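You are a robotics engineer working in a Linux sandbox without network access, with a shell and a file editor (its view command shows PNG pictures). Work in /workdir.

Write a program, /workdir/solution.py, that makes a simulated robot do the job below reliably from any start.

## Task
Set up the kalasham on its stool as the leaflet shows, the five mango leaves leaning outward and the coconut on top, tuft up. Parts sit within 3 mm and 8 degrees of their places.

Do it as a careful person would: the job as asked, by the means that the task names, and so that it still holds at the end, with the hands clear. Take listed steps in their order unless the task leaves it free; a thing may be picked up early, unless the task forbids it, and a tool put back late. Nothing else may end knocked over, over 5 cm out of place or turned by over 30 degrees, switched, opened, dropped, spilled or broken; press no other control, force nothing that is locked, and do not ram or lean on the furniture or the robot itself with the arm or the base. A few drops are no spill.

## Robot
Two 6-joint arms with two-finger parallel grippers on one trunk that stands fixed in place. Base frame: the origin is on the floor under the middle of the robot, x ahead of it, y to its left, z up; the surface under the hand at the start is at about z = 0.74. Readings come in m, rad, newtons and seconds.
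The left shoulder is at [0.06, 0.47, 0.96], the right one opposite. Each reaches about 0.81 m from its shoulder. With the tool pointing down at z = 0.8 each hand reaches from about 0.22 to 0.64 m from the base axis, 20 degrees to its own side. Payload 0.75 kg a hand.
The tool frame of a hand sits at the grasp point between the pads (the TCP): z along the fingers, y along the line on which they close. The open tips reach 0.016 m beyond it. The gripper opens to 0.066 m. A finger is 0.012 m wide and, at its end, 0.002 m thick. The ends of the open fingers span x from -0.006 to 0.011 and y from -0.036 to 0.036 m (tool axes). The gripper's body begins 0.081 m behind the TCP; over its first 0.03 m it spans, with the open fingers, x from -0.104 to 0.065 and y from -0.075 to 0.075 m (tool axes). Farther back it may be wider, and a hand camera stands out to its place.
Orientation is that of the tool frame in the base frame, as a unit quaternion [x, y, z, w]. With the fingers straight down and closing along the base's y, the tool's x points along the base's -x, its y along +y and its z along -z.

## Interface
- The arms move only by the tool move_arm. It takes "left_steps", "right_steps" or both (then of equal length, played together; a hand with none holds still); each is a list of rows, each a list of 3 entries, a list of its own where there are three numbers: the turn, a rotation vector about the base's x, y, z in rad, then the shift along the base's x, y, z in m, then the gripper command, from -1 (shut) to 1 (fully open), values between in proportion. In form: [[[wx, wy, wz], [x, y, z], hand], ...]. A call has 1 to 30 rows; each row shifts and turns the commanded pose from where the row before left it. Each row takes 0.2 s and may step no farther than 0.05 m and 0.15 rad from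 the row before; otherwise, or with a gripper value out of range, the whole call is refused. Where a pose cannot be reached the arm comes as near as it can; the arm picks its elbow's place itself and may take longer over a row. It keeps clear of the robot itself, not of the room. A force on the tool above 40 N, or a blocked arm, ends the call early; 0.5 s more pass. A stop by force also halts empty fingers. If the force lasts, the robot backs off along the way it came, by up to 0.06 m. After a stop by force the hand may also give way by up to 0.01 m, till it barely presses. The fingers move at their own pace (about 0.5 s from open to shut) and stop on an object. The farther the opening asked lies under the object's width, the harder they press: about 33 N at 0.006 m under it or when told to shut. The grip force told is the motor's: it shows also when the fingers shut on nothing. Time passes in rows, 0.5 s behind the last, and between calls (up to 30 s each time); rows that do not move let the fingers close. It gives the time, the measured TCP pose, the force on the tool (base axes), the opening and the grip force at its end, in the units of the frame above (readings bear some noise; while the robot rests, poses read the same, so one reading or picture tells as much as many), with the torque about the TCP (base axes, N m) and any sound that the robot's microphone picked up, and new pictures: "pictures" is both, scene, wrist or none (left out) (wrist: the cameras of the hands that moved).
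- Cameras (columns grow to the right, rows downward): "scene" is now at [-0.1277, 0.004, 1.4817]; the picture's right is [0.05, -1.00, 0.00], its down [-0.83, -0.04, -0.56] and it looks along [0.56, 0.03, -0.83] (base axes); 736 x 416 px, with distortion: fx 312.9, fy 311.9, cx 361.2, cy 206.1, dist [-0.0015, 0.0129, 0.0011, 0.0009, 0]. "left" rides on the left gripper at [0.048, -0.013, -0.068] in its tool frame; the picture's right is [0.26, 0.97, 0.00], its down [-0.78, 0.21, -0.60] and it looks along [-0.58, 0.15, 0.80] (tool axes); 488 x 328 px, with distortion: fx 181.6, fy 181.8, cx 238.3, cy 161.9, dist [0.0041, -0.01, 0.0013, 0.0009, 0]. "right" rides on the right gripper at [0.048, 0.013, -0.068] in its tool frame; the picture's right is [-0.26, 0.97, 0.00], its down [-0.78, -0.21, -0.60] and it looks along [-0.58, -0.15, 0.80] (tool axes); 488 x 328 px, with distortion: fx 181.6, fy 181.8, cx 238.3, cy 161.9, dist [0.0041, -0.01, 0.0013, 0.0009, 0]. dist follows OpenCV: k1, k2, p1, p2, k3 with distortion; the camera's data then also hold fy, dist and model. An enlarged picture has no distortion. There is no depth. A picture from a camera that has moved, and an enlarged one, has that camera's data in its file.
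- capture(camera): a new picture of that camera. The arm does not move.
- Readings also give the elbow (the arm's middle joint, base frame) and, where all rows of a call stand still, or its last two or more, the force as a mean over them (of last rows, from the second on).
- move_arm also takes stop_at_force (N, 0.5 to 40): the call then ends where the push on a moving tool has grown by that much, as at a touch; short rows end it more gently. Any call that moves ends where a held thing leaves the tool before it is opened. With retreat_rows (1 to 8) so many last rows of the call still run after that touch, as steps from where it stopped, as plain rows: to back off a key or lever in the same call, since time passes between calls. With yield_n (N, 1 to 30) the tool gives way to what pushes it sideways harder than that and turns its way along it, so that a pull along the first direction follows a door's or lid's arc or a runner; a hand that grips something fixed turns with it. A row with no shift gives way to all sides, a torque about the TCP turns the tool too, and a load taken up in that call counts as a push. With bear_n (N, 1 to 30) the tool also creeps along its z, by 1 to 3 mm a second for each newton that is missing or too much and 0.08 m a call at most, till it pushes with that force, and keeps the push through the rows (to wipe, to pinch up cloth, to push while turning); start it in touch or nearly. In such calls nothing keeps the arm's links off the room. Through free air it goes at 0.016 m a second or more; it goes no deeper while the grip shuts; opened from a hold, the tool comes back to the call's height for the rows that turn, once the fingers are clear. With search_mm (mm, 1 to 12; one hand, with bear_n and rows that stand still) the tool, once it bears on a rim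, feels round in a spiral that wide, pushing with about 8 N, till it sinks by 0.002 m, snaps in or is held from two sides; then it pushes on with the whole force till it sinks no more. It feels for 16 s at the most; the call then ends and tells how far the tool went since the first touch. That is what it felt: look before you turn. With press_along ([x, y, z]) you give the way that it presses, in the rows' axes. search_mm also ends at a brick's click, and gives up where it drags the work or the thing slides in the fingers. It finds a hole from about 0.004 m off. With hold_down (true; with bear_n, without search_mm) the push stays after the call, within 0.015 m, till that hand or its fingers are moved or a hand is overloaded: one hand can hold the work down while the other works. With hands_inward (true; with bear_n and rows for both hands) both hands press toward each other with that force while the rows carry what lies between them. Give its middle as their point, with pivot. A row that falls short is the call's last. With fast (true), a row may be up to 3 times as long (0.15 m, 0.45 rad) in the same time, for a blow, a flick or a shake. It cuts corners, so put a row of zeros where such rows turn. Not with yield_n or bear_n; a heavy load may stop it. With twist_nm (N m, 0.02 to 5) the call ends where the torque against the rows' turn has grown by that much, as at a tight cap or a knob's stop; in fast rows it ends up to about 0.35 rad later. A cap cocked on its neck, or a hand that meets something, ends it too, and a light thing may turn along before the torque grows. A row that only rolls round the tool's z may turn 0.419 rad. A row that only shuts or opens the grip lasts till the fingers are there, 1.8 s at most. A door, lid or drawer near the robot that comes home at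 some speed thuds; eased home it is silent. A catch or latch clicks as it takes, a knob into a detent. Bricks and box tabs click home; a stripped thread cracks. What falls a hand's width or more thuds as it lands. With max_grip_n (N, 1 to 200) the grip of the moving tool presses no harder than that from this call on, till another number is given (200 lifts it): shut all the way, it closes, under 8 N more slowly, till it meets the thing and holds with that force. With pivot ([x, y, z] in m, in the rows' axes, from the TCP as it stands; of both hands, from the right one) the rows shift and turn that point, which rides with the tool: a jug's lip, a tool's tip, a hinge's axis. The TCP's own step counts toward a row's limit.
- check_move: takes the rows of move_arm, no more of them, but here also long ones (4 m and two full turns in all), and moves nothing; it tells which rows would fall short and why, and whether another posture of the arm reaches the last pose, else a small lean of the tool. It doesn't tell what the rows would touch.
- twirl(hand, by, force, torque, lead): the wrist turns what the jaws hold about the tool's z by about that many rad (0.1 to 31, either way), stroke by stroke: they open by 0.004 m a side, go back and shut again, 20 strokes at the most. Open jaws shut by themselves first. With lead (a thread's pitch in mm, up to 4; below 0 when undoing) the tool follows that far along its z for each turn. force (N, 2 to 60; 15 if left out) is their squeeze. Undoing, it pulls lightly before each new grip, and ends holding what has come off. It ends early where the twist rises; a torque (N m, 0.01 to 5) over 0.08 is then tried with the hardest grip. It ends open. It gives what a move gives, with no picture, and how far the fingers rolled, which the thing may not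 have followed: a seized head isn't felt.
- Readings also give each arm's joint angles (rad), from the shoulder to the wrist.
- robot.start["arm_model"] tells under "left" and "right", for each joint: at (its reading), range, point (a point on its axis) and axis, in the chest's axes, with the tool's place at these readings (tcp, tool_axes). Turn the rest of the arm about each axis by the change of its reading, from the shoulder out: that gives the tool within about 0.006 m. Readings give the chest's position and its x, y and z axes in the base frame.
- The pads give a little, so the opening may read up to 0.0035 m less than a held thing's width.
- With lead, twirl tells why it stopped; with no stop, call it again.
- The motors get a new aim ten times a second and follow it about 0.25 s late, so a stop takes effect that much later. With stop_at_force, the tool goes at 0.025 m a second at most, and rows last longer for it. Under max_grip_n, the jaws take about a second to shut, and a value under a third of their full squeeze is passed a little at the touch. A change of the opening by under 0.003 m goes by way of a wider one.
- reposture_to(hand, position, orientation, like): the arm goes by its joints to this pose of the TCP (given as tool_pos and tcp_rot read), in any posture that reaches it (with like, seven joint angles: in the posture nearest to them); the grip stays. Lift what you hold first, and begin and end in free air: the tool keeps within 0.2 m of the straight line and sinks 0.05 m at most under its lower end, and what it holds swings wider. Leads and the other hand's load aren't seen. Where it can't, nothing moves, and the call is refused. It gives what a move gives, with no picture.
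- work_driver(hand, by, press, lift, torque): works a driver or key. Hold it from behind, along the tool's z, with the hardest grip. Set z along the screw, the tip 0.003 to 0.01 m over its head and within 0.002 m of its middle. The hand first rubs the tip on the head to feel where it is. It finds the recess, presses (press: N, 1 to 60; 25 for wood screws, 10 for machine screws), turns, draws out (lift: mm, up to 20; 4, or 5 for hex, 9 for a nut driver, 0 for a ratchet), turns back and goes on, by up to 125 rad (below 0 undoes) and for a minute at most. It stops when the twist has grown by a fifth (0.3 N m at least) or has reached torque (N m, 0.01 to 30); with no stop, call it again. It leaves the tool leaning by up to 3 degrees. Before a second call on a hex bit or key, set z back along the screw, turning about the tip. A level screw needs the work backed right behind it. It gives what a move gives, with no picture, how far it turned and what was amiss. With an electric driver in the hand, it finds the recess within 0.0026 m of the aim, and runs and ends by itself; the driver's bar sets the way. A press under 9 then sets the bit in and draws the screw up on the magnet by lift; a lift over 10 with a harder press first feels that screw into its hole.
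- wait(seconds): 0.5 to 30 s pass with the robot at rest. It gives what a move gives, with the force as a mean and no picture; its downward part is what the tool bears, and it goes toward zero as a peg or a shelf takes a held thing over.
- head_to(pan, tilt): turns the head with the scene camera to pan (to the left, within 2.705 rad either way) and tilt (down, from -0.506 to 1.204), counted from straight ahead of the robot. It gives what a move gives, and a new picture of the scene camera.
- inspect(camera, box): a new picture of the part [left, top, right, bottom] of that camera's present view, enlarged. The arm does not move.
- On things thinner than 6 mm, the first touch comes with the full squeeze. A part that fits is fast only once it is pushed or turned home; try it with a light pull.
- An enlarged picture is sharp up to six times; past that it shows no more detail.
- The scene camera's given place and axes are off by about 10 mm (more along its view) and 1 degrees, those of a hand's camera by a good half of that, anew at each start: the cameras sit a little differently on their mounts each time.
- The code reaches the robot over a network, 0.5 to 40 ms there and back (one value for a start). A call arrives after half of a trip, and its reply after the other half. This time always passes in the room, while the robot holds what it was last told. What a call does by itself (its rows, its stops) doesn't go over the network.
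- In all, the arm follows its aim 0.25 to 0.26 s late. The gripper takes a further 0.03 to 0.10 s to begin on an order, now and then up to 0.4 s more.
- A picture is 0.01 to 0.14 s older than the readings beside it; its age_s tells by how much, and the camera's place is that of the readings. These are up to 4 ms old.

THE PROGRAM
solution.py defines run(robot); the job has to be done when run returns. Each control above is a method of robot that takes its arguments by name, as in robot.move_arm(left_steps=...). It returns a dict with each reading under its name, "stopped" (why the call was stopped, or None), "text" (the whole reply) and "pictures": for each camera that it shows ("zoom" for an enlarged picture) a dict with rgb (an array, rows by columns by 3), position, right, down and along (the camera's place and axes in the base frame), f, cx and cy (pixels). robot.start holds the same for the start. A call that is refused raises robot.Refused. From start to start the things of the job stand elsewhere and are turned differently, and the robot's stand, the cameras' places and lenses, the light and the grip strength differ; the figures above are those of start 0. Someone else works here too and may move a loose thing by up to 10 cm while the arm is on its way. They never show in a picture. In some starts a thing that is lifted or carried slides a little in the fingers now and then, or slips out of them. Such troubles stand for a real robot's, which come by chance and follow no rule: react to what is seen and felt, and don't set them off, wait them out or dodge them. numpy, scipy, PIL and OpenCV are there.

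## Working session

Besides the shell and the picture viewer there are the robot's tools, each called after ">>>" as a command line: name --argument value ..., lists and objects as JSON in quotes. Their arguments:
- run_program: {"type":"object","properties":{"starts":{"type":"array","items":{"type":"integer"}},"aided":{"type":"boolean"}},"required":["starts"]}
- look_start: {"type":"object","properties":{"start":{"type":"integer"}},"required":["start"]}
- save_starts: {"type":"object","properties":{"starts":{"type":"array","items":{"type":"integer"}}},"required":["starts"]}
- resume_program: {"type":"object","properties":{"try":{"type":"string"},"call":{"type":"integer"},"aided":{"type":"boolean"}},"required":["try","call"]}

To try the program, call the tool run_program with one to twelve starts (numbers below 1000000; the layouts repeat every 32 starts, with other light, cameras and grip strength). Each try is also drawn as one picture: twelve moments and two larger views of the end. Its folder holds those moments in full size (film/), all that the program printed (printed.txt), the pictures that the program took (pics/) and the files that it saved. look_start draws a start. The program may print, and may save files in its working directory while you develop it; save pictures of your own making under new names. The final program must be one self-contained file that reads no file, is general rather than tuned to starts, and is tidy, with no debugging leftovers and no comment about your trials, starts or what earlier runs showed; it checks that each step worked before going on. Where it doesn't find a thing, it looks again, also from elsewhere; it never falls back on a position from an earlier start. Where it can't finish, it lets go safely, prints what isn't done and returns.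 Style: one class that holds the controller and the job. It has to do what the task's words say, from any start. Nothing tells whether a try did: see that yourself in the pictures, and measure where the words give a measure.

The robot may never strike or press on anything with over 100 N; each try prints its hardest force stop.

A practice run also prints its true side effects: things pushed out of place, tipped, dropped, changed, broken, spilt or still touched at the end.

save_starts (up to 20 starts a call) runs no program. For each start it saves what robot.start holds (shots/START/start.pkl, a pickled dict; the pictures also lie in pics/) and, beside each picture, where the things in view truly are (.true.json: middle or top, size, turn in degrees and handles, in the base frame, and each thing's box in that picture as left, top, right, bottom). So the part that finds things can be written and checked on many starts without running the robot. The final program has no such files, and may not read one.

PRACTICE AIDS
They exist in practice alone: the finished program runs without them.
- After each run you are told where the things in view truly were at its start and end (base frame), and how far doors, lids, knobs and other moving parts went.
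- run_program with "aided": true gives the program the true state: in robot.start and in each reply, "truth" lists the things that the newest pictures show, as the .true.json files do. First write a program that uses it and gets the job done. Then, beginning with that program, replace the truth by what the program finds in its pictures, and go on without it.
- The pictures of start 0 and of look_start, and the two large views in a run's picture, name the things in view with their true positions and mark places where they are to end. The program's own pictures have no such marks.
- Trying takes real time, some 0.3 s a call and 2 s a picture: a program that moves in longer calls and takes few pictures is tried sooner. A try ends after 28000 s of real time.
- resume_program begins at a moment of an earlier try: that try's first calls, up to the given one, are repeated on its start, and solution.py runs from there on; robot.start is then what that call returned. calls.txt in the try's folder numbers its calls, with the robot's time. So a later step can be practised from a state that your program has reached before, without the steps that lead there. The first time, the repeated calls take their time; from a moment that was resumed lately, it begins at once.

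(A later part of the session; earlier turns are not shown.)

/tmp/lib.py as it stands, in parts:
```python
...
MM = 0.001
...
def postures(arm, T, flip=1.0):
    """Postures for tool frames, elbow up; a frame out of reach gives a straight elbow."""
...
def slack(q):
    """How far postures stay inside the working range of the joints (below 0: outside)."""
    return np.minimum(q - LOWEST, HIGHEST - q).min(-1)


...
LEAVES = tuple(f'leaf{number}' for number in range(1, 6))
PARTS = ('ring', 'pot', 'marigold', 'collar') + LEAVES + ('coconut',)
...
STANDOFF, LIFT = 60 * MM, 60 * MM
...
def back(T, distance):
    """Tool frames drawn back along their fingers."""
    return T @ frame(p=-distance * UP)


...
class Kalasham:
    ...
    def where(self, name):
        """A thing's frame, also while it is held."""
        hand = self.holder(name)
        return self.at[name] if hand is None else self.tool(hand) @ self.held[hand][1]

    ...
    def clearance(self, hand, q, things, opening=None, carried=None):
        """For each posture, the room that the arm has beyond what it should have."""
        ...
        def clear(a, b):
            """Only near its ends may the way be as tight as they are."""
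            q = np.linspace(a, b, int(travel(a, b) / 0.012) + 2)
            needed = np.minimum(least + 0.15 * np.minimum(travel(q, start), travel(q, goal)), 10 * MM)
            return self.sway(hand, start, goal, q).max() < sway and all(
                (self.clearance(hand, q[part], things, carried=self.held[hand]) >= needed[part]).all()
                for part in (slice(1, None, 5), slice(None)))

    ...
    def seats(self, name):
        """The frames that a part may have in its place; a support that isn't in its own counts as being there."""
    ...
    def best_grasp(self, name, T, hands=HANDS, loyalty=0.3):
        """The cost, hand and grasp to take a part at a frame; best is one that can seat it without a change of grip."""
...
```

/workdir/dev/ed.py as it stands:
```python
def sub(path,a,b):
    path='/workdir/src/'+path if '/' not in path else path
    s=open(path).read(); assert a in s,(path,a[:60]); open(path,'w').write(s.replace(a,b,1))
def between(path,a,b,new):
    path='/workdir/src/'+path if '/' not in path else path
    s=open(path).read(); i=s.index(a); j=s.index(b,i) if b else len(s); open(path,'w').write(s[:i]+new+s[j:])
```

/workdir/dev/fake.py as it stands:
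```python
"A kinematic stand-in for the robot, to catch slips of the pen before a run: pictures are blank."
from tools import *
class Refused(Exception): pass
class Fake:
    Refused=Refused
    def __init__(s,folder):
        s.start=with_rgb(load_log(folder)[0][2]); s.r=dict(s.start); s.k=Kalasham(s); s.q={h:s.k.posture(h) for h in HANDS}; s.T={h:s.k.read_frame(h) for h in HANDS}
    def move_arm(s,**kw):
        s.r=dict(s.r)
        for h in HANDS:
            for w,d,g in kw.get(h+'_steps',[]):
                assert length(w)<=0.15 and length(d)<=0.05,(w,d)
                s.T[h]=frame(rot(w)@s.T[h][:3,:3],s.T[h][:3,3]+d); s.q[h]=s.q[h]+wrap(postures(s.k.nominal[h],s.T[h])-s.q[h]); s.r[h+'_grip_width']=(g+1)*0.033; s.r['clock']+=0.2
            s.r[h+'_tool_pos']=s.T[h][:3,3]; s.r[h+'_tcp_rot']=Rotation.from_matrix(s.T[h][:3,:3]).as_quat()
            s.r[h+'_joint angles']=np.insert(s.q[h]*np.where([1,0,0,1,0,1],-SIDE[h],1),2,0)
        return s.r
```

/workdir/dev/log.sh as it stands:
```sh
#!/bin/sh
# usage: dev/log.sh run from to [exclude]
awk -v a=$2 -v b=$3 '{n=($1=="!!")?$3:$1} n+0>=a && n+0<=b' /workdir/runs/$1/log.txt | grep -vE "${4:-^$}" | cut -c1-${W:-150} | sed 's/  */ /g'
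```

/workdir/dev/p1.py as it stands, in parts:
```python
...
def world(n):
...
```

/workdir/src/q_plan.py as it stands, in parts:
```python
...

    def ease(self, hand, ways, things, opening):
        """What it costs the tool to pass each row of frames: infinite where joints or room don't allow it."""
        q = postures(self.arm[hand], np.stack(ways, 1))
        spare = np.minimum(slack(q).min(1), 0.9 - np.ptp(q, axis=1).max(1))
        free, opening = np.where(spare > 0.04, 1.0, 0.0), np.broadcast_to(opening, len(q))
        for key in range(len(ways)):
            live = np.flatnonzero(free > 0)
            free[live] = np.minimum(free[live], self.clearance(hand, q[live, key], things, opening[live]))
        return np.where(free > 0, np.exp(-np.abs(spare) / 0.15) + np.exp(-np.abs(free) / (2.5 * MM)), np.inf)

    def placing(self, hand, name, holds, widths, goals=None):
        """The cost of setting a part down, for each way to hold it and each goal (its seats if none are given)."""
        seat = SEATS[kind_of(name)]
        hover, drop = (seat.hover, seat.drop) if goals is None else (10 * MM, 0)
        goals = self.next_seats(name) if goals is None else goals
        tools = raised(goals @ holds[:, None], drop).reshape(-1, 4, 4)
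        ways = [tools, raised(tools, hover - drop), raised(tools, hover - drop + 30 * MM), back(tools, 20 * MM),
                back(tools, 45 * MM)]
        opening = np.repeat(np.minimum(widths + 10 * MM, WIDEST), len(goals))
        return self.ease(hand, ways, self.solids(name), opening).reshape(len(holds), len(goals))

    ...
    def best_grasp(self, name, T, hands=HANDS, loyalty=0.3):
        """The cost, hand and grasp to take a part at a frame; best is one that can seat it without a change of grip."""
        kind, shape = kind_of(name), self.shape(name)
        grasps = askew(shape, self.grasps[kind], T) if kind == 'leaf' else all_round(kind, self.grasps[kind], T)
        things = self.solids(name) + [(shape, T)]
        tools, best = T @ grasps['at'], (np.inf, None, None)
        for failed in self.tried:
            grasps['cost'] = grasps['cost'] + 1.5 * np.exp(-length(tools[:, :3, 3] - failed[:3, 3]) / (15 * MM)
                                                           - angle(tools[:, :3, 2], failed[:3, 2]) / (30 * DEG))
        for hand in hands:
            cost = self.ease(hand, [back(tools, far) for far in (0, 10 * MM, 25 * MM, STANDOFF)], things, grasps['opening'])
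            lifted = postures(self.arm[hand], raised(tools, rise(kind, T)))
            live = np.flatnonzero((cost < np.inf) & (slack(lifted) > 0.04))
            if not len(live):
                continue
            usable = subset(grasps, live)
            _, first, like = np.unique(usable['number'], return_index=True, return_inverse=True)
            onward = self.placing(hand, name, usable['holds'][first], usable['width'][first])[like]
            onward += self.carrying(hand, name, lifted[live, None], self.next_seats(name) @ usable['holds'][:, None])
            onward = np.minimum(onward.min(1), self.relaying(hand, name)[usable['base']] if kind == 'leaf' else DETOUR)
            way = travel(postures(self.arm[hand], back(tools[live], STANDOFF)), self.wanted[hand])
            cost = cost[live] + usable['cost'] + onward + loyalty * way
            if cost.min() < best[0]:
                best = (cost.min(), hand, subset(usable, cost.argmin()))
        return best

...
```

View /tmp/v.png

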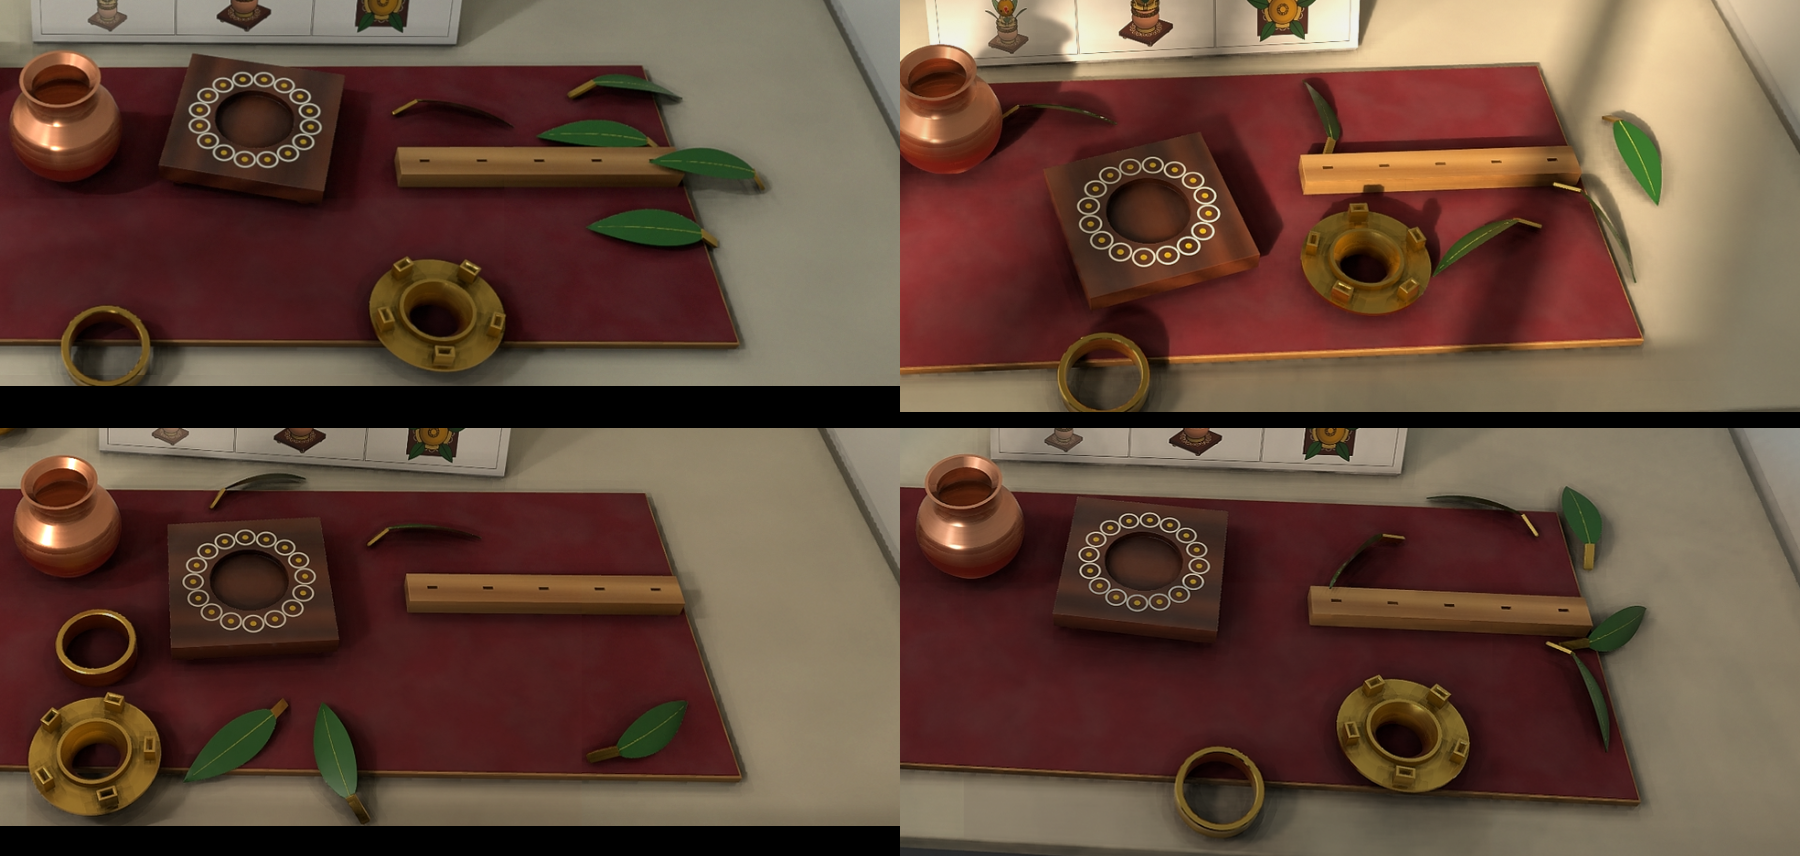

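```bash
cd /workdir; export OMP_NUM_THREADS=1 OPENBLAS_NUM_THREADS=1; python3 dev/p2.py 11:2 23:5 27:4; cat > /tmp/a.py <<'EOF'
import sys; sys.path.insert(0,'/workdir/dev')
from p1 import *
for n,name in ((11,'leaf2'),(23,'leaf5'),(27,'leaf4')):
    k=world(n); c,h,g=k.best_grasp(name,k.at[name]); print(n,'at start',c,h)
    for x in PARTS[:4]+LEAVES:
        if x!=name: del k.at[x]
    k.at['pot']=k.seats('pot')[0]; k.at['collar']=k.seats('collar')[0]; k.done=['pot','collar']; sol=k.solids
    k.solids=lambda *b:sol('pot','collar',*b); k.relays.clear()
    c,h,g=k.best_grasp(name,k.at[name]); print(n,'no stack',c,h)
EOF
python3 /tmp/a.py; dev/log.sh 022_start108 1 2000 "fit |misfit|settle|posts" | grep -E "see leaf|SETB|approach|pass|SEAT" | tail -32
```

```text
11 leaf2 at [ 0.554 -0.384  0.748] tilt 55 roll -4
  right dist 0.501 dir 69 reach 851 | w2 lean 50 board -0.8 | w2 lean 50 board -0.8
23 leaf5 at [0.606 0.024 0.753] tilt 66 roll 45
  left dist 0.705 dir -100 reach 61 | w8 lean 46 board -1.3 | w8 lean 46 board -1.3
  right dist 0.736 dir 179 reach 28 | w2 lean 72 board -13.4 table -15.2 rack 1.0 stool -16.9 pot -11.8 marigold -16.0 ring -10.2 | w2 lean 41 stool -8.5 pot -11.5 collar -17.6 marigold -15.0 ring -1.8
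27 leaf4 at [ 0.607 -0.013  0.756] tilt 75 roll -63
  left dist 0.730 dir -70 reach 0
  right dist 0.713 dir -152 reach 120 | w2 lean 54 board -0.1 stool 0.5 | w2 lean 50 board -0.8 stool -1.4
11 at start inf None
11 no stack inf None
23 at start inf None
23 no stack inf None
27 at start 2.407025754520076 right
27 no stack 2.407025754520076 right
 93 210s approach left pot w3 tip [-23. -15. 91.] cost 0.0
 132 265s SEATED pot [-1.2 0.6]
 137 278s approach left marigold w16 tip [30. 30. -5.] cost 0.2
 166 326s SEATED marigold 
 171 338s approach right collar w9 tip [44. 2. 25.] cost 0.2
 209 394s SEATED collar [-1.2 0.3]
 214 410s see leaf right ['leaf2 0.76 err[-3 1 2] tilt 66/66', 'leaf3 0.82 err[-6 2 2] tilt 74/75']
 214 410s approach right leaf2 w2 tip [ 8. 6. 37.] cost 0.3
 251 489s NOT SEATED leaf2 
 251 489s SETBACK Setback: the leaf does not sit well.
 269 552s see leaf right ['leaf1 0.79 err[-6 -1 0] tilt 54/55', 'leaf2 0.72 err[-6 -2 3] tilt 70/72']
 269 552s approach right leaf1 w34 tip [21. 0. 49.] cost 1.2
 307 617s SEATED leaf1 
 312 630s see leaf right ['leaf3 0.77 err[-5 2 2] tilt 74/75']
 312 630s approach right leaf3 w2 tip [42. 0. 74.] cost 1.2
 324 656s pass right
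 325 664s approach left leaf3 w34 tip [23. 0. 47.] cost 1.0
 355 717s SEATED leaf3 
 360 730s see leaf right ['leaf2 0.78 err[-5 0 3] tilt 71/72']
 360 730s approach right leaf2 w2 tip [ 9. 0. 39.] cost 0.8
 402 804s SEATED leaf2 
 410 815s see leaf scene ['leaf4 0.36 err[-37 -7 -27] tilt 58/161']
 413 825s see leaf right ['leaf4 0.56 err[ 8 10 -32] tilt 68/161']
 413 825s SETBACK Setback: there is no way to grasp the leaf.
 424 868s see leaf right ['leaf4 0.52 err[ 8 9 -30] tilt 69/161']
 424 868s SETBACK Setback: there is no way to grasp the leaf.
 439 926s see leaf right ['leaf4 0.43 err[ 9 9 -32] tilt 71/161']
 439 926s SETBACK Setback: there is no way to grasp the leaf.
 451 971s see leaf right ['leaf4 0.47 err[ 9 11 -34] tilt 71/161']
 451 971s SETBACK Setback: there is no way to grasp the leaf.
 462 1014s see leaf right ['leaf4 0.48 err[ 9 11 -33] tilt 72/161']
 462 1014s SETBACK Setback: there is no way to grasp the leaf.
```

```bash
cd /workdir; export OMP_NUM_THREADS=1 OPENBLAS_NUM_THREADS=1; cat > /tmp/ed9.py <<'EOF'
import sys; sys.path.insert(0,'/workdir/dev')
from ed import *
between('q_plan.py','    def ease(','    def placing(','''    def ease(self, hand, ways, things, opening, graze=0):
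        """What it costs the tool to pass each row of frames: infinite where joints or room don't allow it.

        With graze, so much of the room may be missing, at a high cost."""
        q = postures(self.arm[hand], np.stack(ways, 1))
        spare = np.minimum(slack(q).min(1), 0.9 - np.ptp(q, axis=1).max(1))
        free, opening = np.where(spare > 0.04, 1.0, -1.0), np.broadcast_to(opening, len(q))
        for key in range(len(ways)):
            live = np.flatnonzero(free > -graze)
            free[live] = np.minimum(free[live], self.clearance(hand, q[live, key], things, opening[live]))
        tight = np.exp(-np.abs(free) / (2.5 * MM)) + (free < 0) * (6 - free / (0.3 * MM))
        return np.where(free > -graze, np.exp(-np.abs(spare) / 0.15) + tight, np.inf)

''')
sub('q_plan.py','''            cost = self.ease(hand, [back(tools, far) for far in (0, 10 * MM, 25 * MM, STANDOFF)], things, grasps['opening'])
''','''            ways = [back(tools, far) for far in (0, 10 * MM, 25 * MM, STANDOFF)]
            cost = self.ease(hand, ways, things, grasps['opening'], 2.5 * MM)
''')
EOF
python3 /tmp/ed9.py; python3 dev/p1.py 11 23 27 2; python3 dev/p1.py 3 10 | cut -c1-300
```

```text
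11 rin r1.4(0.6) pot l0.9f(0.2) mar l1.3(0.2) col r1.4(0.1) L5 r1.3/13(0.1) L3 r2.1w/0(0.2) L4 r2.8/26(0.1) L1 r6.5w/13>l(0.1) L2 r17.9w/26>l(0.1) coc l1.0(0.3) 16s
23 rin r1.0(0.3) pot l0.6f(0.0) mar l1.0(0.1) col r1.0(0.1) L4 r1.2/0(0.1) L1 r1.7w/0(0.3) L2 r1.0/0(0.0) L3 r7.0/39>l(0.1) L5 l18.0s/0>r(0.1) coc l4.7>l0.6(0.1) 19s
 2 rin l3.0(0.9) pot r0.6f(0.0) mar l1.7(0.3) col r1.6(0.3) L4 r1.8w/0(0.2) L3 r2.6w/13(0.3) L5 r1.6/13(0.1) L1 r3.3/39(0.0) L2 r12.9/26>l>r(0.0) coc l0.9(0.1) 15s
27 rin l1.2(0.4) pot l0.6f(0.0) mar l0.7(0.1) col r1.2(0.1) L2 r1.9/13(0.1) L3 r5.1w/26(1.1) L5 r1.5/13(0.1) L1 l2.3/26(0.2) L4 r21.0/39>l>r(0.0) coc NOPICK 19s
10 rin l1.8(0.6) pot l0.5f(0.0) mar l0.8(0.1) col r1.3(0.2) L3 r1.9/13(0.3) L5 r2.3w/0(0.1) L1 r2.5/26(0.1) L2 r3.1/26(0.3) L4 r8.1s/13>l(0.0) coc NOPICK 15s
 3 rin l1.6(0.8) pot r0.5f(0.0) mar l1.1(0.3) col r0.9(0.0) L5 r1.5/13(0.0) L3 r1.8w/0(0.1) L2 r1.6w/0(0.0) L1 r2.5w/13(0.0) L4 r11.3w/0>l>r(0.1) coc NOPICK 16s
```

```bash
cd /workdir && cat dev/build.sh && wc -l src/* && dev/build.sh t1 && wc -l solution.py && cat dev/t1.py 2>/dev/null | head -60; ls dev
```

```text
#!/bin/sh
# usage: dev/build.sh [experiment]   (no argument: the final program)
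cd /workdir
if [ -n "$1" ]; then cat src/[a-y]_*.py dev/rec.py dev/$1.py > solution.py; else cat src/[a-z]_*.py > solution.py; fi
python3 -c "compile(open('solution.py').read(),'solution.py','exec')"
   120 src/a_math.py
    70 src/b_arm.py
   353 src/c_solids.py
   246 src/d_vision.py
   111 src/e_dots.py
   265 src/f_find.py
   152 src/g_grasps.py
   179 src/m_core.py
   125 src/n_route.py
    56 src/o_calib.py
   200 src/p_look.py
   147 src/q_plan.py
   301 src/r_skills.py
    39 src/s_nudge.py
   146 src/t_job.py
     6 src/z_run.py
  2516 total
2621 solution.py
def run(robot):
    k=Dev(Recorder(robot)); t0=time.process_time(); k.patience=5
    k.work(); k.finish(); k.say('cpu',time.process_time()-t0); print(len(k.done),'done')
a4.py
base.py
brief.sh
build.sh
c1.pkl
c1.py
c2.py
c3.py
c4.pkl
c4.py
c5.py
c6.py
c7.py
cal.pkl
cal0.py
cal1.py
cal2.py
cal3.py
cal4.py
cal5.py
dots.py
dry.py
e1.py
e2.py
e3.py
e4.py
e5.py
ed.py
f1.py
f2.py
f3.py
fake.py
fits.py
g1.py
g2.py
g3.py
g4.py
g5.py
g6.py
geo.pkl
geo0.py
grip.pkl
log.sh
mont.py
off.py
p1.py
p2.py
rec.py
refit.py
s1.py
s2.py
s3.py
snap.py
surv.pkl
t1.py
t2.py
t3.py
t4.py
t5.py
t6.py
tools.py
w1.py
worlds.pkl
```

```bash
cd /workdir && cat src/t_job.py src/z_run.py
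```

```text
    # ------------------------------------------------------------ the job

    def on_stool(self, name):
        return length((self.middle(name) - self.at['stool'][:3, 3])[:2]) < 0.1 and self.middle(name)[2] > self.at['stool'][2, 3]

    def easiest(self, names):
        return min(names, key=lambda name: self.best_grasp(name, self.at[name])[0]) if len(names) > 1 else names[0]

    def fetch(self, name):
        """Gets the part, or one like it, into a hand."""
        alike = [other for other in PARTS if kind_of(other) == kind_of(name) and other not in self.done]
        if not any(other in self.at for other in alike):
            self.search(name)
        known = [other for other in alike if other in self.at]
        known = [other for other in known if self.on_stool(other)] or self.locate(self.easiest(known))
        if not known:
            raise Setback(f'the {kind_of(name)} is not where it was')
        name = self.easiest(known)
        if name == 'coconut' and self.at[name][2, 2] < 0.5 and self.best_grasp(name, self.at[name], loyalty=0)[0] > DETOUR + 1.5:
            if turn := self.best_swivel():
                return self.swivel_coconut(turn)
        self.take(name)

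    def advance(self, name):
        """Takes the job one step toward having a part in its place."""
        self.relays.clear()
        hand = next((hand for hand in HANDS if self.held[hand]), None)
        above = [other for other in self.done if stage(other) > stage(name) and other != 'marigold']
        if hand is None and not above and name == 'marigold' and name in self.at and max(self.misfit(name)[:2]) < 12 * MM:
            return self.centre_marigold()
        if hand is None:
            return self.take(above[-1]) if above else self.fetch(name)
        held, G = self.held[hand]
        if stage(held) != stage(name):
            return self.put_down(hand)
        seats = self.next_seats(held)
        cost, = self.placing(hand, held, inverse(G)[None], np.array([self.width(hand)]))
        cost += self.carrying(hand, held, self.wanted[hand], seats @ inverse(G))
        seat = seats[cost.argmin()]
        if cost.min() == np.inf:
            if held not in LEAVES or not self.pass_over(hand):
                self.put_down(hand)
        elif self.bring(hand, seat):
            posts = self.posts_for(hand, seat)
            self.place(hand, seat, posts)
            self.count_done(held)
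            if not self.seated(held, posts):
                raise Setback(f'the {kind_of(held)} does not sit well')

    def judge(self, name, views):
        """Measures a part that should be in its place. Gives whether it sits well, or None if it isn't there."""
        support = SEATS[kind_of(name)].support
        if support not in self.at or name == 'pot' and 'ring' not in self.at:
            return None
        self.at[name] = self.seat_for(name)
        shown = [outline(view, self.shape(name), self.at[name])[0] for view in self.veiled(views, name)]
        if sum(map(len, shown)) < 45:
            return True
        if name == 'collar':
            self.at[name] = best_turn(self.shape(name), self.at[name], np.arange(-36, 36, 9), self.veiled(views, name)[:1])['T']
        laden = name == 'pot' and 'collar' in self.done
        spreads = {name: doubt(2.5 * MM, (0.5 if laden else 4) * DEG), support: doubt(0.5 * MM, 0.2 * DEG)}
        return self.sits_well(name) if self.measure(spreads, self.veiled(views, name, support), 5)[0] > SURE else None

    def review(self):
        """Measures the stool and all that stands on it; what is amiss in three looks counts as not done."""
        free = [hand for hand in HANDS if not self.held[hand]]
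        for hand in free:
            self.rest(hand)
        self.follow_stool()
        doubtful, askew = sorted(self.done, key=stage), {}
        for _ in range(3):
            if not doubtful:
                break
            hand = max(free, key=lambda hand: SIDE[hand] * self.at['stool'][1, 3] + self.random.uniform(0, 0.1))
            top = [name for name in doubtful if stage(name) >= stage(doubtful[-1]) - 1]
            posts = self.lookouts(hand, [(self.shape(name), self.at[name]) for name in top],
                                  np.mean([self.at[name][:3, 3] for name in top], 0),
                                  self.solids(*top) + self.limbs(OTHER[hand]) + self.loads())
            views = self.looks(posts, np.vstack([self.extent(name) for name in ['stool'] + self.done]))
            self.rest(hand)
            for name in list(doubtful):
                verdict = self.judge(name, views)
                if verdict:
                    doubtful.remove(name)
                elif verdict is not None:
                    askew[name] = self.at[name]
        for name in doubtful:
            self.done.remove(name)
            del self.at[name]
            if name in askew:
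                self.at[name] = askew[name]

    def recover(self):
        """After a setback: finds out what the hands still hold and what still stands."""
        for hand in HANDS:
            if self.width(hand) < EMPTY:
                self.held[hand] = None
        if all(self.held.values()):
            giver = min(HANDS, key=self.width)
            self.let_go(giver, self.width(giver) + 12 * MM)
        for hand in HANDS:
            if self.held[hand]:
                self.rest(OTHER[hand])
                self.rest(hand)
                self.check_load(hand)
        self.review()

    def work(self):
        """Goes on till all sits well, or till it has been set back too often."""
        setbacks, shaken, reviewed = 0, False, set()
        for _ in range(150):
            try:
                todo = [name for name in PARTS if name not in self.done]
                if not self.ready:
                    self.prepare()
                elif shaken:
                    self.recover()
                    shaken, reviewed = False, set(self.done)
                elif todo in ([], ['coconut']) and reviewed != set(self.done):
                    self.review()
                    reviewed = set(self.done)
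                elif todo:
                    self.advance(todo[0])
                else:
                    break
            except (Setback, LookupError, ValueError) as setback:
                self.report(f'Setback: {setback}.')
                setbacks, shaken = setbacks + 1, self.ready
                if setbacks > self.patience:
                    break

    def finish(self):
        """Puts down what the hands still hold, takes them clear and tells how far the job has got."""
        for hand in HANDS:
            for _ in range(3):
                with suppress(Setback):
                    if self.held[hand]:
                        self.put_down(hand)
                    self.rest(hand)
                    break
        missing = [name for name in PARTS if name not in self.done]
        self.report('Not in place: ' + ', '.join(missing) + '.' if missing else 'The kalasham is set up.')

    def report(self, text):
        print(text)


def run(robot):
    job = Kalasham(robot)
    job.work()
    job.finish()
```

>>> run_program --starts '[148,136,140,139,153,158]' --aided true

```text
start 148: the program ran to its end; ended at 1180 s after 523 calls; force stops 0; side effects: none; picture: runs/028_start148/film.png
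truly, at the start (base frame, m): kalasham stool middle [0.538, 0.027, 0.764], turned -159.0 degrees; brass pot ring middle [0.318, 0.151, 0.757], turned -178.0 degrees; kalasham pot middle [0.596, 0.378, 0.793], turned -136.0 degrees; marigold ring middle [0.412, 0.286, 0.757], turned 146.0 degrees; brass leaf collar middle [0.388, -0.275, 0.765], turned 5.0 degrees; enamel mango leaf middle [0.364, -0.125, 0.746], turned -154.0 degrees; enamel mango leaf middle [0.409, -0.365, 0.751], turned -44.0 degrees; enamel mango leaf middle [0.533, -0.327, 0.751], turned -131.0 degrees; enamel mango leaf middle [0.639, -0.351, 0.747], turned -84.0 degrees; enamel mango leaf middle [0.553, -0.185, 0.751], turned 109.0 degrees; turmeric coconut middle [0.383, 0.03, 0.817], turned 96.0 degrees; red felt board middle [0.492, -0.059, 0.753], turned -91.0 degrees
truly, at the end (base frame, m): kalasham stool middle [0.538, 0.027, 0.764], turned -159.0 degrees; brass pot ring middle [0.539, 0.025, 0.783], turned -37.0 degrees; kalasham pot middle [0.538, 0.025, 0.835], turned 158.0 degrees; marigold ring middle [0.538, 0.026, 0.859], turned -150.0 degrees; brass leaf collar middle [0.538, 0.025, 0.885], turned 166.0 degrees; enamel mango leaf middle [0.598, 0.076, 0.932], turned 40.0 degrees; enamel mango leaf middle [0.605, -0.017, 0.932], turned -32.0 degrees; enamel mango leaf middle [0.665, -0.233, 0.76], turned -64.0 degrees; enamel mango leaf middle [0.459, 0.019, 0.932], turned -176.0 degrees; enamel mango leaf middle [0.519, -0.052, 0.932], turned -104.0 degrees; turmeric coconut middle [0.383, 0.03, 0.817], turned 96.0 degrees
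8 done

start 136: the program ran to its end; ended at 1048 s after 491 calls; force stops 0; side effects: none; picture: runs/028_start136/film.png
truly, at the start (base frame, m): kalasham stool middle [0.51, -0.078, 0.764], turned -93.0 degrees; brass pot ring middle [0.432, 0.077, 0.76], turned -157.0 degrees; kalasham pot middle [0.553, 0.077, 0.798], turned 88.0 degrees; marigold ring middle [0.395, 0.247, 0.757], turned -4.0 degrees; brass leaf collar middle [0.332, -0.173, 0.763], turned 101.0 degrees; enamel mango leaf middle [0.426, -0.421, 0.747], turned 80.0 degrees; enamel mango leaf middle [0.631, -0.362, 0.747], turned -178.0 degrees; enamel mango leaf middle [0.474, -0.317, 0.767], turned -79.0 degrees; enamel mango leaf middle [0.63, -0.508, 0.741], turned -56.0 degrees; enamel mango leaf middle [0.426, -0.464, 0.746], turned 159.0 degrees; turmeric coconut middle [0.552, 0.431, 0.773], turned 172.0 degrees; red felt board middle [0.5, -0.06, 0.753], turned -90.0 degrees
truly, at the end (base frame, m): kalasham stool middle [0.511, -0.079, 0.764], turned -94.0 degrees; brass pot ring middle [0.511, -0.079, 0.783], turned -157.0 degrees; kalasham pot middle [0.51, -0.08, 0.835], turned 72.0 degrees; marigold ring middle [0.51, -0.08, 0.859], turned -100.0 degrees; brass leaf collar middle [0.511, -0.082, 0.885], turned -59.0 degrees; enamel mango leaf middle [0.571, -0.133, 0.932], turned -41.0 degrees; enamel mango leaf middle [0.48, -0.154, 0.932], turned -113.0 degrees; enamel mango leaf middle [0.432, -0.075, 0.932], turned 175.0 degrees; enamel mango leaf middle [0.492, -0.004, 0.932], turned 103.0 degrees; enamel mango leaf middle [0.578, -0.04, 0.932], turned 31.0 degrees; turmeric coconut middle [0.51, -0.081, 0.95], turned 113.0 degrees
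10 done

start 140: the program ran to its end; ended at 1253 s after 619 calls; force stops 0; side effects: none; picture: runs/028_start140/film.png
truly, at the start (base frame, m): kalasham stool middle [0.497, 0.004, 0.764], turned 85.0 degrees; brass pot ring middle [0.275, -0.063, 0.757], turned 71.0 degrees; kalasham pot middle [0.52, 0.165, 0.798], turned -90.0 degrees; marigold ring middle [0.365, 0.357, 0.757], turned -62.0 degrees; brass leaf collar middle [0.332, -0.213, 0.765], turned -62.0 degrees; enamel mango leaf middle [0.601, -0.325, 0.747], turned 108.0 degrees; enamel mango leaf middle [0.389, -0.369, 0.751], turned 149.0 degrees; enamel mango leaf middle [0.597, -0.418, 0.741], turned -2.0 degrees; enamel mango leaf middle [0.52, -0.203, 0.761], turned -173.0 degrees; enamel mango leaf middle [0.468, -0.412, 0.747], turned -7.0 degrees; turmeric coconut middle [0.545, 0.375, 0.817], turned -111.0 degrees; red felt board middle [0.45, -0.01, 0.753], turned -90.0 degrees
truly, at the end (base frame, m): kalasham stool middle [0.497, 0.004, 0.764], turned 85.0 degrees; brass pot ring middle [0.497, 0.003, 0.783], turned -86.0 degrees; kalasham pot middle [0.496, 0.002, 0.835], turned -112.0 degrees; marigold ring middle [0.496, 0.003, 0.859], turned 24.0 degrees; brass leaf collar middle [0.495, 0.001, 0.885], turned -131.0 degrees; enamel mango leaf middle [0.477, 0.079, 0.932], turned 103.0 degrees; enamel mango leaf middle [0.555, -0.05, 0.932], turned -41.0 degrees; enamel mango leaf middle [0.563, 0.043, 0.932], turned 31.0 degrees; enamel mango leaf middle [0.465, -0.071, 0.932], turned -113.0 degrees; enamel mango leaf middle [0.417, 0.008, 0.932], turned 175.0 degrees; turmeric coconut middle [0.494, 0.002, 0.95], turned 168.0 degrees
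10 done

start 139: the program ran to its end; ended at 767 s after 334 calls; force stops 0; side effects: none; picture: runs/028_start139/film.png
truly, at the start (base frame, m): kalasham stool middle [0.559, -0.071, 0.764], turned -12.0 degrees; brass pot ring middle [0.326, 0.055, 0.757], turned 126.0 degrees; kalasham pot middle [0.538, 0.097, 0.798], turned -110.0 degrees; marigold ring middle [0.407, 0.326, 0.757], turned 16.0 degrees; brass leaf collar middle [0.356, -0.207, 0.765], turned 87.0 degrees; enamel mango leaf middle [0.515, -0.468, 0.754], turned 87.0 degrees; enamel mango leaf middle [0.452, -0.408, 0.746], turned 70.0 degrees; enamel mango leaf middle [0.618, -0.425, 0.746], turned -115.0 degrees; enamel mango leaf middle [0.584, -0.256, 0.751], turned -143.0 degrees; enamel mango leaf middle [0.553, -0.385, 0.75], turned 80.0 degrees; turmeric coconut middle [0.646, 0.232, 0.817], turned 145.0 degrees; red felt board middle [0.5, -0.06, 0.753], turned -90.0 degrees
truly, at the end (base frame, m): kalasham stool middle [0.559, -0.071, 0.764], turned -12.0 degrees; brass pot ring middle [0.559, -0.072, 0.783], turned 104.0 degrees; kalasham pot middle [0.559, -0.073, 0.835], turned -151.0 degrees; marigold ring middle [0.558, -0.073, 0.859], turned 110.0 degrees; brass leaf collar middle [0.559, -0.073, 0.885], turned 167.0 degrees; enamel mango leaf middle [0.515, -0.468, 0.754], turned 87.0 degrees; enamel mango leaf middle [0.465, -0.41, 0.747], turned 50.0 degrees; enamel mango leaf middle [0.598, -0.427, 0.746], turned -46.0 degrees; enamel mango leaf middle [0.584, -0.256, 0.751], turned -143.0 degrees; enamel mango leaf middle [0.553, -0.385, 0.75], turned 80.0 degrees; turmeric coconut middle [0.646, 0.232, 0.817], turned 145.0 degrees
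4 done

start 153: the program ran to its end; ended at 1138 s after 545 calls; force stops 0; side effects: none; picture: runs/028_start153/film.png
truly, at the start (base frame, m): kalasham stool middle [0.345, -0.005, 0.764], turned 85.0 degrees; brass pot ring middle [0.304, 0.155, 0.76], turned -122.0 degrees; kalasham pot middle [0.513, 0.106, 0.798], turned -1.0 degrees; marigold ring middle [0.318, 0.316, 0.757], turned 30.0 degrees; brass leaf collar middle [0.28, -0.165, 0.763], turned -97.0 degrees; enamel mango leaf middle [0.413, -0.163, 0.762], turned -129.0 degrees; enamel mango leaf middle [0.368, -0.368, 0.746], turned -70.0 degrees; enamel mango leaf middle [0.52, -0.025, 0.751], turned 170.0 degrees; enamel mango leaf middle [0.557, -0.303, 0.75], turned 6.0 degrees; enamel mango leaf middle [0.486, -0.398, 0.747], turned 82.0 degrees; turmeric coconut middle [0.734, 0.322, 0.774], turned 40.0 degrees; red felt board middle [0.45, -0.01, 0.753], turned -90.0 degrees
truly, at the end (base frame, m): kalasham stool middle [0.345, -0.005, 0.764], turned 85.0 degrees; brass pot ring middle [0.345, -0.006, 0.783], turned -20.0 degrees; kalasham pot middle [0.345, -0.006, 0.835], turned -6.0 degrees; marigold ring middle [0.345, -0.006, 0.859], turned 138.0 degrees; brass leaf collar middle [0.344, -0.008, 0.885], turned -132.0 degrees; enamel mango leaf middle [0.266, 0.002, 0.932], turned 174.0 degrees; enamel mango leaf middle [0.329, 0.07, 0.932], turned 102.0 degrees; enamel mango leaf middle [0.529, -0.043, 0.764], turned -152.0 degrees; enamel mango leaf middle [0.413, 0.032, 0.932], turned 30.0 degrees; enamel mango leaf middle [0.403, -0.06, 0.932], turned -42.0 degrees; turmeric coconut middle [0.734, 0.322, 0.774], turned 40.0 degrees
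8 done

start 158: the program ran to its end; ended at 1364 s after 615 calls; force stops 0; side effects: none; picture: runs/028_start158/film.png
truly, at the start (base frame, m): kalasham stool middle [0.585, -0.02, 0.764], turned -88.0 degrees; brass pot ring middle [0.327, 0.16, 0.757], turned 58.0 degrees; kalasham pot middle [0.523, 0.149, 0.798], turned 1.0 degrees; marigold ring middle [0.365, 0.333, 0.757], turned -115.0 degrees; brass leaf collar middle [0.33, -0.132, 0.763], turned 91.0 degrees; enamel mango leaf middle [0.494, -0.426, 0.746], turned 140.0 degrees; enamel mango leaf middle [0.38, -0.251, 0.747], turned 36.0 degrees; enamel mango leaf middle [0.425, -0.042, 0.751], turned 66.0 degrees; enamel mango leaf middle [0.628, -0.294, 0.746], turned 31.0 degrees; enamel mango leaf middle [0.397, -0.307, 0.751], turned 143.0 degrees; turmeric coconut middle [0.656, 0.365, 0.817], turned -63.0 degrees; red felt board middle [0.5, -0.01, 0.753], turned -90.0 degrees; kalasham leaflet middle [0.778, 0.076, 0.873], turned -89.0 degrees
truly, at the end (base frame, m): kalasham stool middle [0.585, -0.02, 0.764], turned -88.0 degrees; brass pot ring middle [0.585, -0.021, 0.783], turned 16.0 degrees; kalasham pot middle [0.585, -0.022, 0.835], turned -55.0 degrees; marigold ring middle [0.584, -0.022, 0.859], turned -35.0 degrees; brass leaf collar middle [0.585, -0.022, 0.885], turned 20.0 degrees; enamel mango leaf middle [0.648, 0.025, 0.932], turned 38.0 degrees; enamel mango leaf middle [0.557, 0.052, 0.932], turned 110.0 degrees; enamel mango leaf middle [0.505, -0.025, 0.932], turned -178.0 degrees; enamel mango leaf middle [0.562, -0.098, 0.932], turned -106.0 degrees; enamel mango leaf middle [0.649, -0.067, 0.932], turned -34.0 degrees; turmeric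 coconut middle [0.585, -0.023, 0.95], turned -137.0 degrees
10 done
```

```bash
cd /workdir && cat dev/brief.sh dev/log.sh && dev/brief.sh 028 "SEATED|SETB|!!|reviewed|put|CENTRE|pass|cpu|Setback" | cut -c1-220
```

```text
#!/bin/sh
# usage: dev/brief.sh run [pattern]
for d in /workdir/runs/$1_start*; do echo "== $d"; grep -E "${2:-approach|load|misfit|SEATED|SETBACK|!!|pass|put|cpu}" $d/log.txt | cut -c1-150; done
#!/bin/sh
# usage: dev/log.sh run from to [exclude]
awk -v a=$2 -v b=$3 '{n=($1=="!!")?$3:$1} n+0>=a && n+0<=b' /workdir/runs/$1/log.txt | grep -vE "${4:-^$}" | cut -c1-${W:-150} | sed 's/  */ /g'
== /workdir/runs/028_start136
  83  196s SEATED ring [ 0.6 -0.1]
 125  264s SEATED pot [-0.6 -1. ]
 161  330s SEATED marigold [-1.  -0.4]
 203  405s SEATED collar [-1. -1.]
 237  483s SEATED leaf2 
 253  523s pass right
 290  598s SEATED leaf1 
 325  675s SEATED leaf3 
 361  752s SEATED leaf4 
 402  830s SEATED leaf5 
 411  857s reviewed ['ring', 'pot', 'marigold', 'collar', 'leaf2', 'leaf1', 'leaf3', 'leaf4', 'leaf5']
 426  908s put down left
 481 1008s SEATED coconut [-2.1 -0.9]
 491 1048s reviewed ['ring', 'pot', 'marigold', 'collar', 'leaf2', 'leaf1', 'leaf3', 'leaf4', 'leaf5', 'coconut']
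 491 1048s cpu 254.209068387
== /workdir/runs/028_start139
!! call 65 stopped in row 10 (right hand): the held thing left the tool; the commanded pose is now the measured one []
  67  176s SETBACK Setback: the right arm stopped: stopped in row 10 (right hand): the held thing left the tool; the commanded pose is now the measure
  70  183s reviewed []
 108  245s SEATED ring [-0.3 -0.6]
 154  320s SEATED pot [-0.2 -1.3]
 170  350s put down left
 214  442s SEATED marigold [-1.2 -1.5]
!! call 227 stopped in row 8 (right hand): the held thing left the tool; the commanded pose is now the measured one []
 229  478s SETBACK Setback: the right arm stopped: stopped in row 8 (right hand): the held thing left the tool; the commanded pose is now the measured
 235  492s reviewed ['ring', 'pot', 'marigold']
 276  556s SEATED collar [ 0.2 -0.6]
 284  597s SETBACK Setback: the leaf is not where it was.
 290  614s reviewed ['ring', 'pot', 'marigold', 'collar']
 303  664s SETBACK Setback: the fingers shut to 2 mm instead of 34.
 309  680s reviewed ['ring', 'pot', 'marigold', 'collar']
 321  722s SETBACK Setback: the fingers shut to 2 mm instead of 34.
 327  732s reviewed ['ring', 'pot', 'marigold', 'collar']
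 333  762s SETBACK Setback: the leaf is not where it was.
 334  767s cpu 213.044770405
== /workdir/runs/028_start140
 101  220s SEATED ring [-0.  -0.9]
 174  335s SEATED pot [-0.7 -1.4]
 209  403s SEATED marigold [-0.8 -0.7]
 264  489s SEATED collar [-0.3 -0.5]
 306  575s SEATED leaf2 
 355  675s SEATED leaf1 
 410  809s SEATED leaf3 
 425  843s pass right
 466  931s SEATED leaf4 
 542 1056s SEATED leaf5 
 552 1090s reviewed ['ring', 'pot', 'marigold', 'collar', 'leaf2', 'leaf1', 'leaf3', 'leaf4', 'leaf5']
 610 1221s SEATED coconut [-1.  -0.2]
 619 1253s reviewed ['ring', 'pot', 'marigold', 'collar', 'leaf2', 'leaf1', 'leaf3', 'leaf4', 'leaf5', 'coconut']
 619 1253s cpu 306.387750805
== /workdir/runs/028_start148
 106  236s SEATED ring [ 0.  -0.1]
 151  309s SEATED pot [-0.3 -0.7]
 198  389s SEATED marigold [-0.5  0.5]
 243  470s SEATED collar [ 0.3 -0.1]
 285  551s SEATED leaf3 
 300  588s SETBACK Setback: the fingers shut to 2 mm instead of 34.
 306  605s reviewed ['ring', 'pot', 'marigold', 'collar', 'leaf3']
 320  635s pass right
 355  711s SEATED leaf2 
!! call 383 stopped in row 1 (right hand): the held thing left the tool; the commanded pose is now the measured one ['heard: thud, thud']
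 383  790s SETBACK Setback: the right arm stopped: stopped in row 1 (right hand): the held thing left the tool; the commanded pose is now the measured
 392  816s reviewed ['ring', 'pot', 'marigold', 'collar', 'leaf3', 'leaf2']
 438  916s SEATED leaf4 
 481  996s SEATED leaf1 
 489 1023s SETBACK Setback: there is no way to grasp the leaf.
 497 1044s reviewed ['ring', 'pot', 'marigold', 'collar', 'leaf3', 'leaf2', 'leaf4', 'leaf1']
 500 1067s SETBACK Setback: there is no way to grasp the leaf.
 508 1094s reviewed ['ring', 'pot', 'marigold', 'collar', 'leaf3', 'leaf2', 'leaf4', 'leaf1']
 511 1116s SETBACK Setback: there is no way to grasp the leaf.
 519 1144s reviewed ['ring', 'pot', 'marigold', 'collar', 'leaf3', 'leaf2', 'leaf4', 'leaf1']
 522 1172s SETBACK Setback: there is no way to grasp the leaf.
 523 1180s cpu 312.89896129
== /workdir/runs/028_start153
  81  191s SEATED ring [-0.6  0.6]
  89  210s SETBACK Setback: the pot is not where it was.
  95  224s reviewed ['ring']
 177  326s SEATED pot [-1.2  0.3]
 219  400s NOT SEATED marigold [-4.  -1.1]
 219  400s SETBACK Setback: the marigold does not sit well.
 235  444s reviewed ['ring', 'pot']
 235  444s CENTRE marigold
 253  490s reviewed ['ring', 'pot', 'marigold']
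 310  568s SEATED collar [-1.6 -0.1]
 350  650s SEATED leaf2 
 373  710s pass right
 418  793s SEATED leaf5 
 456  869s SEATED leaf3 
 495  950s SEATED leaf1 
 511  993s SETBACK Setback: the fingers shut to 2 mm instead of 34.
 519 1013s reviewed ['ring', 'pot', 'marigold', 'collar', 'leaf2', 'leaf5', 'leaf3', 'leaf1']
 522 1032s SETBACK Setback: there is no way to grasp the leaf.
 530 1056s reviewed ['ring', 'pot', 'marigold', 'collar', 'leaf2', 'leaf5', 'leaf3', 'leaf1']
 533 1076s SETBACK Setback: there is no way to grasp the leaf.
 541 1102s reviewed ['ring', 'pot', 'marigold', 'collar', 'leaf2', 'leaf5', 'leaf3', 'leaf1']
 544 1129s SETBACK Setback: there is no way to grasp the leaf.
 545 1138s cpu 290.520255267
== /workdir/runs/028_start158
  92  212s SEATED ring [-0.6 -0.3]
 137  291s SEATED pot [ 0.9 -0.8]
 176  363s SEATED marigold [-0.2 -1.2]
 246  473s SEATED collar [ 0.7 -1.8]
 288  571s SEATED leaf4 
 303  615s SETBACK Setback: the fingers shut to 2 mm instead of 34.
 311  632s reviewed ['ring', 'pot', 'marigold', 'collar', 'leaf4']
 324  674s SETBACK Setback: the fingers shut to 5 mm instead of 34.
 333  697s reviewed ['ring', 'pot', 'marigold', 'collar', 'leaf4']
 381  808s SEATED leaf2 
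 425  899s SEATED leaf5 
 476  998s SEATED leaf1 
 493 1041s pass right
 507 1073s pass left
 550 1155s SEATED leaf3 
 560 1189s reviewed ['ring', 'pot', 'marigold', 'collar', 'leaf4', 'leaf2', 'leaf5', 'leaf1', 'leaf3']
 601 1296s SEATED coconut [ 0.9 -2.7]
 615 1364s reviewed ['ring', 'pot', 'marigold', 'collar', 'leaf4', 'leaf2', 'leaf5', 'leaf1', 'leaf3', 'coconut']
 615 1364s cpu 317.564182749
```

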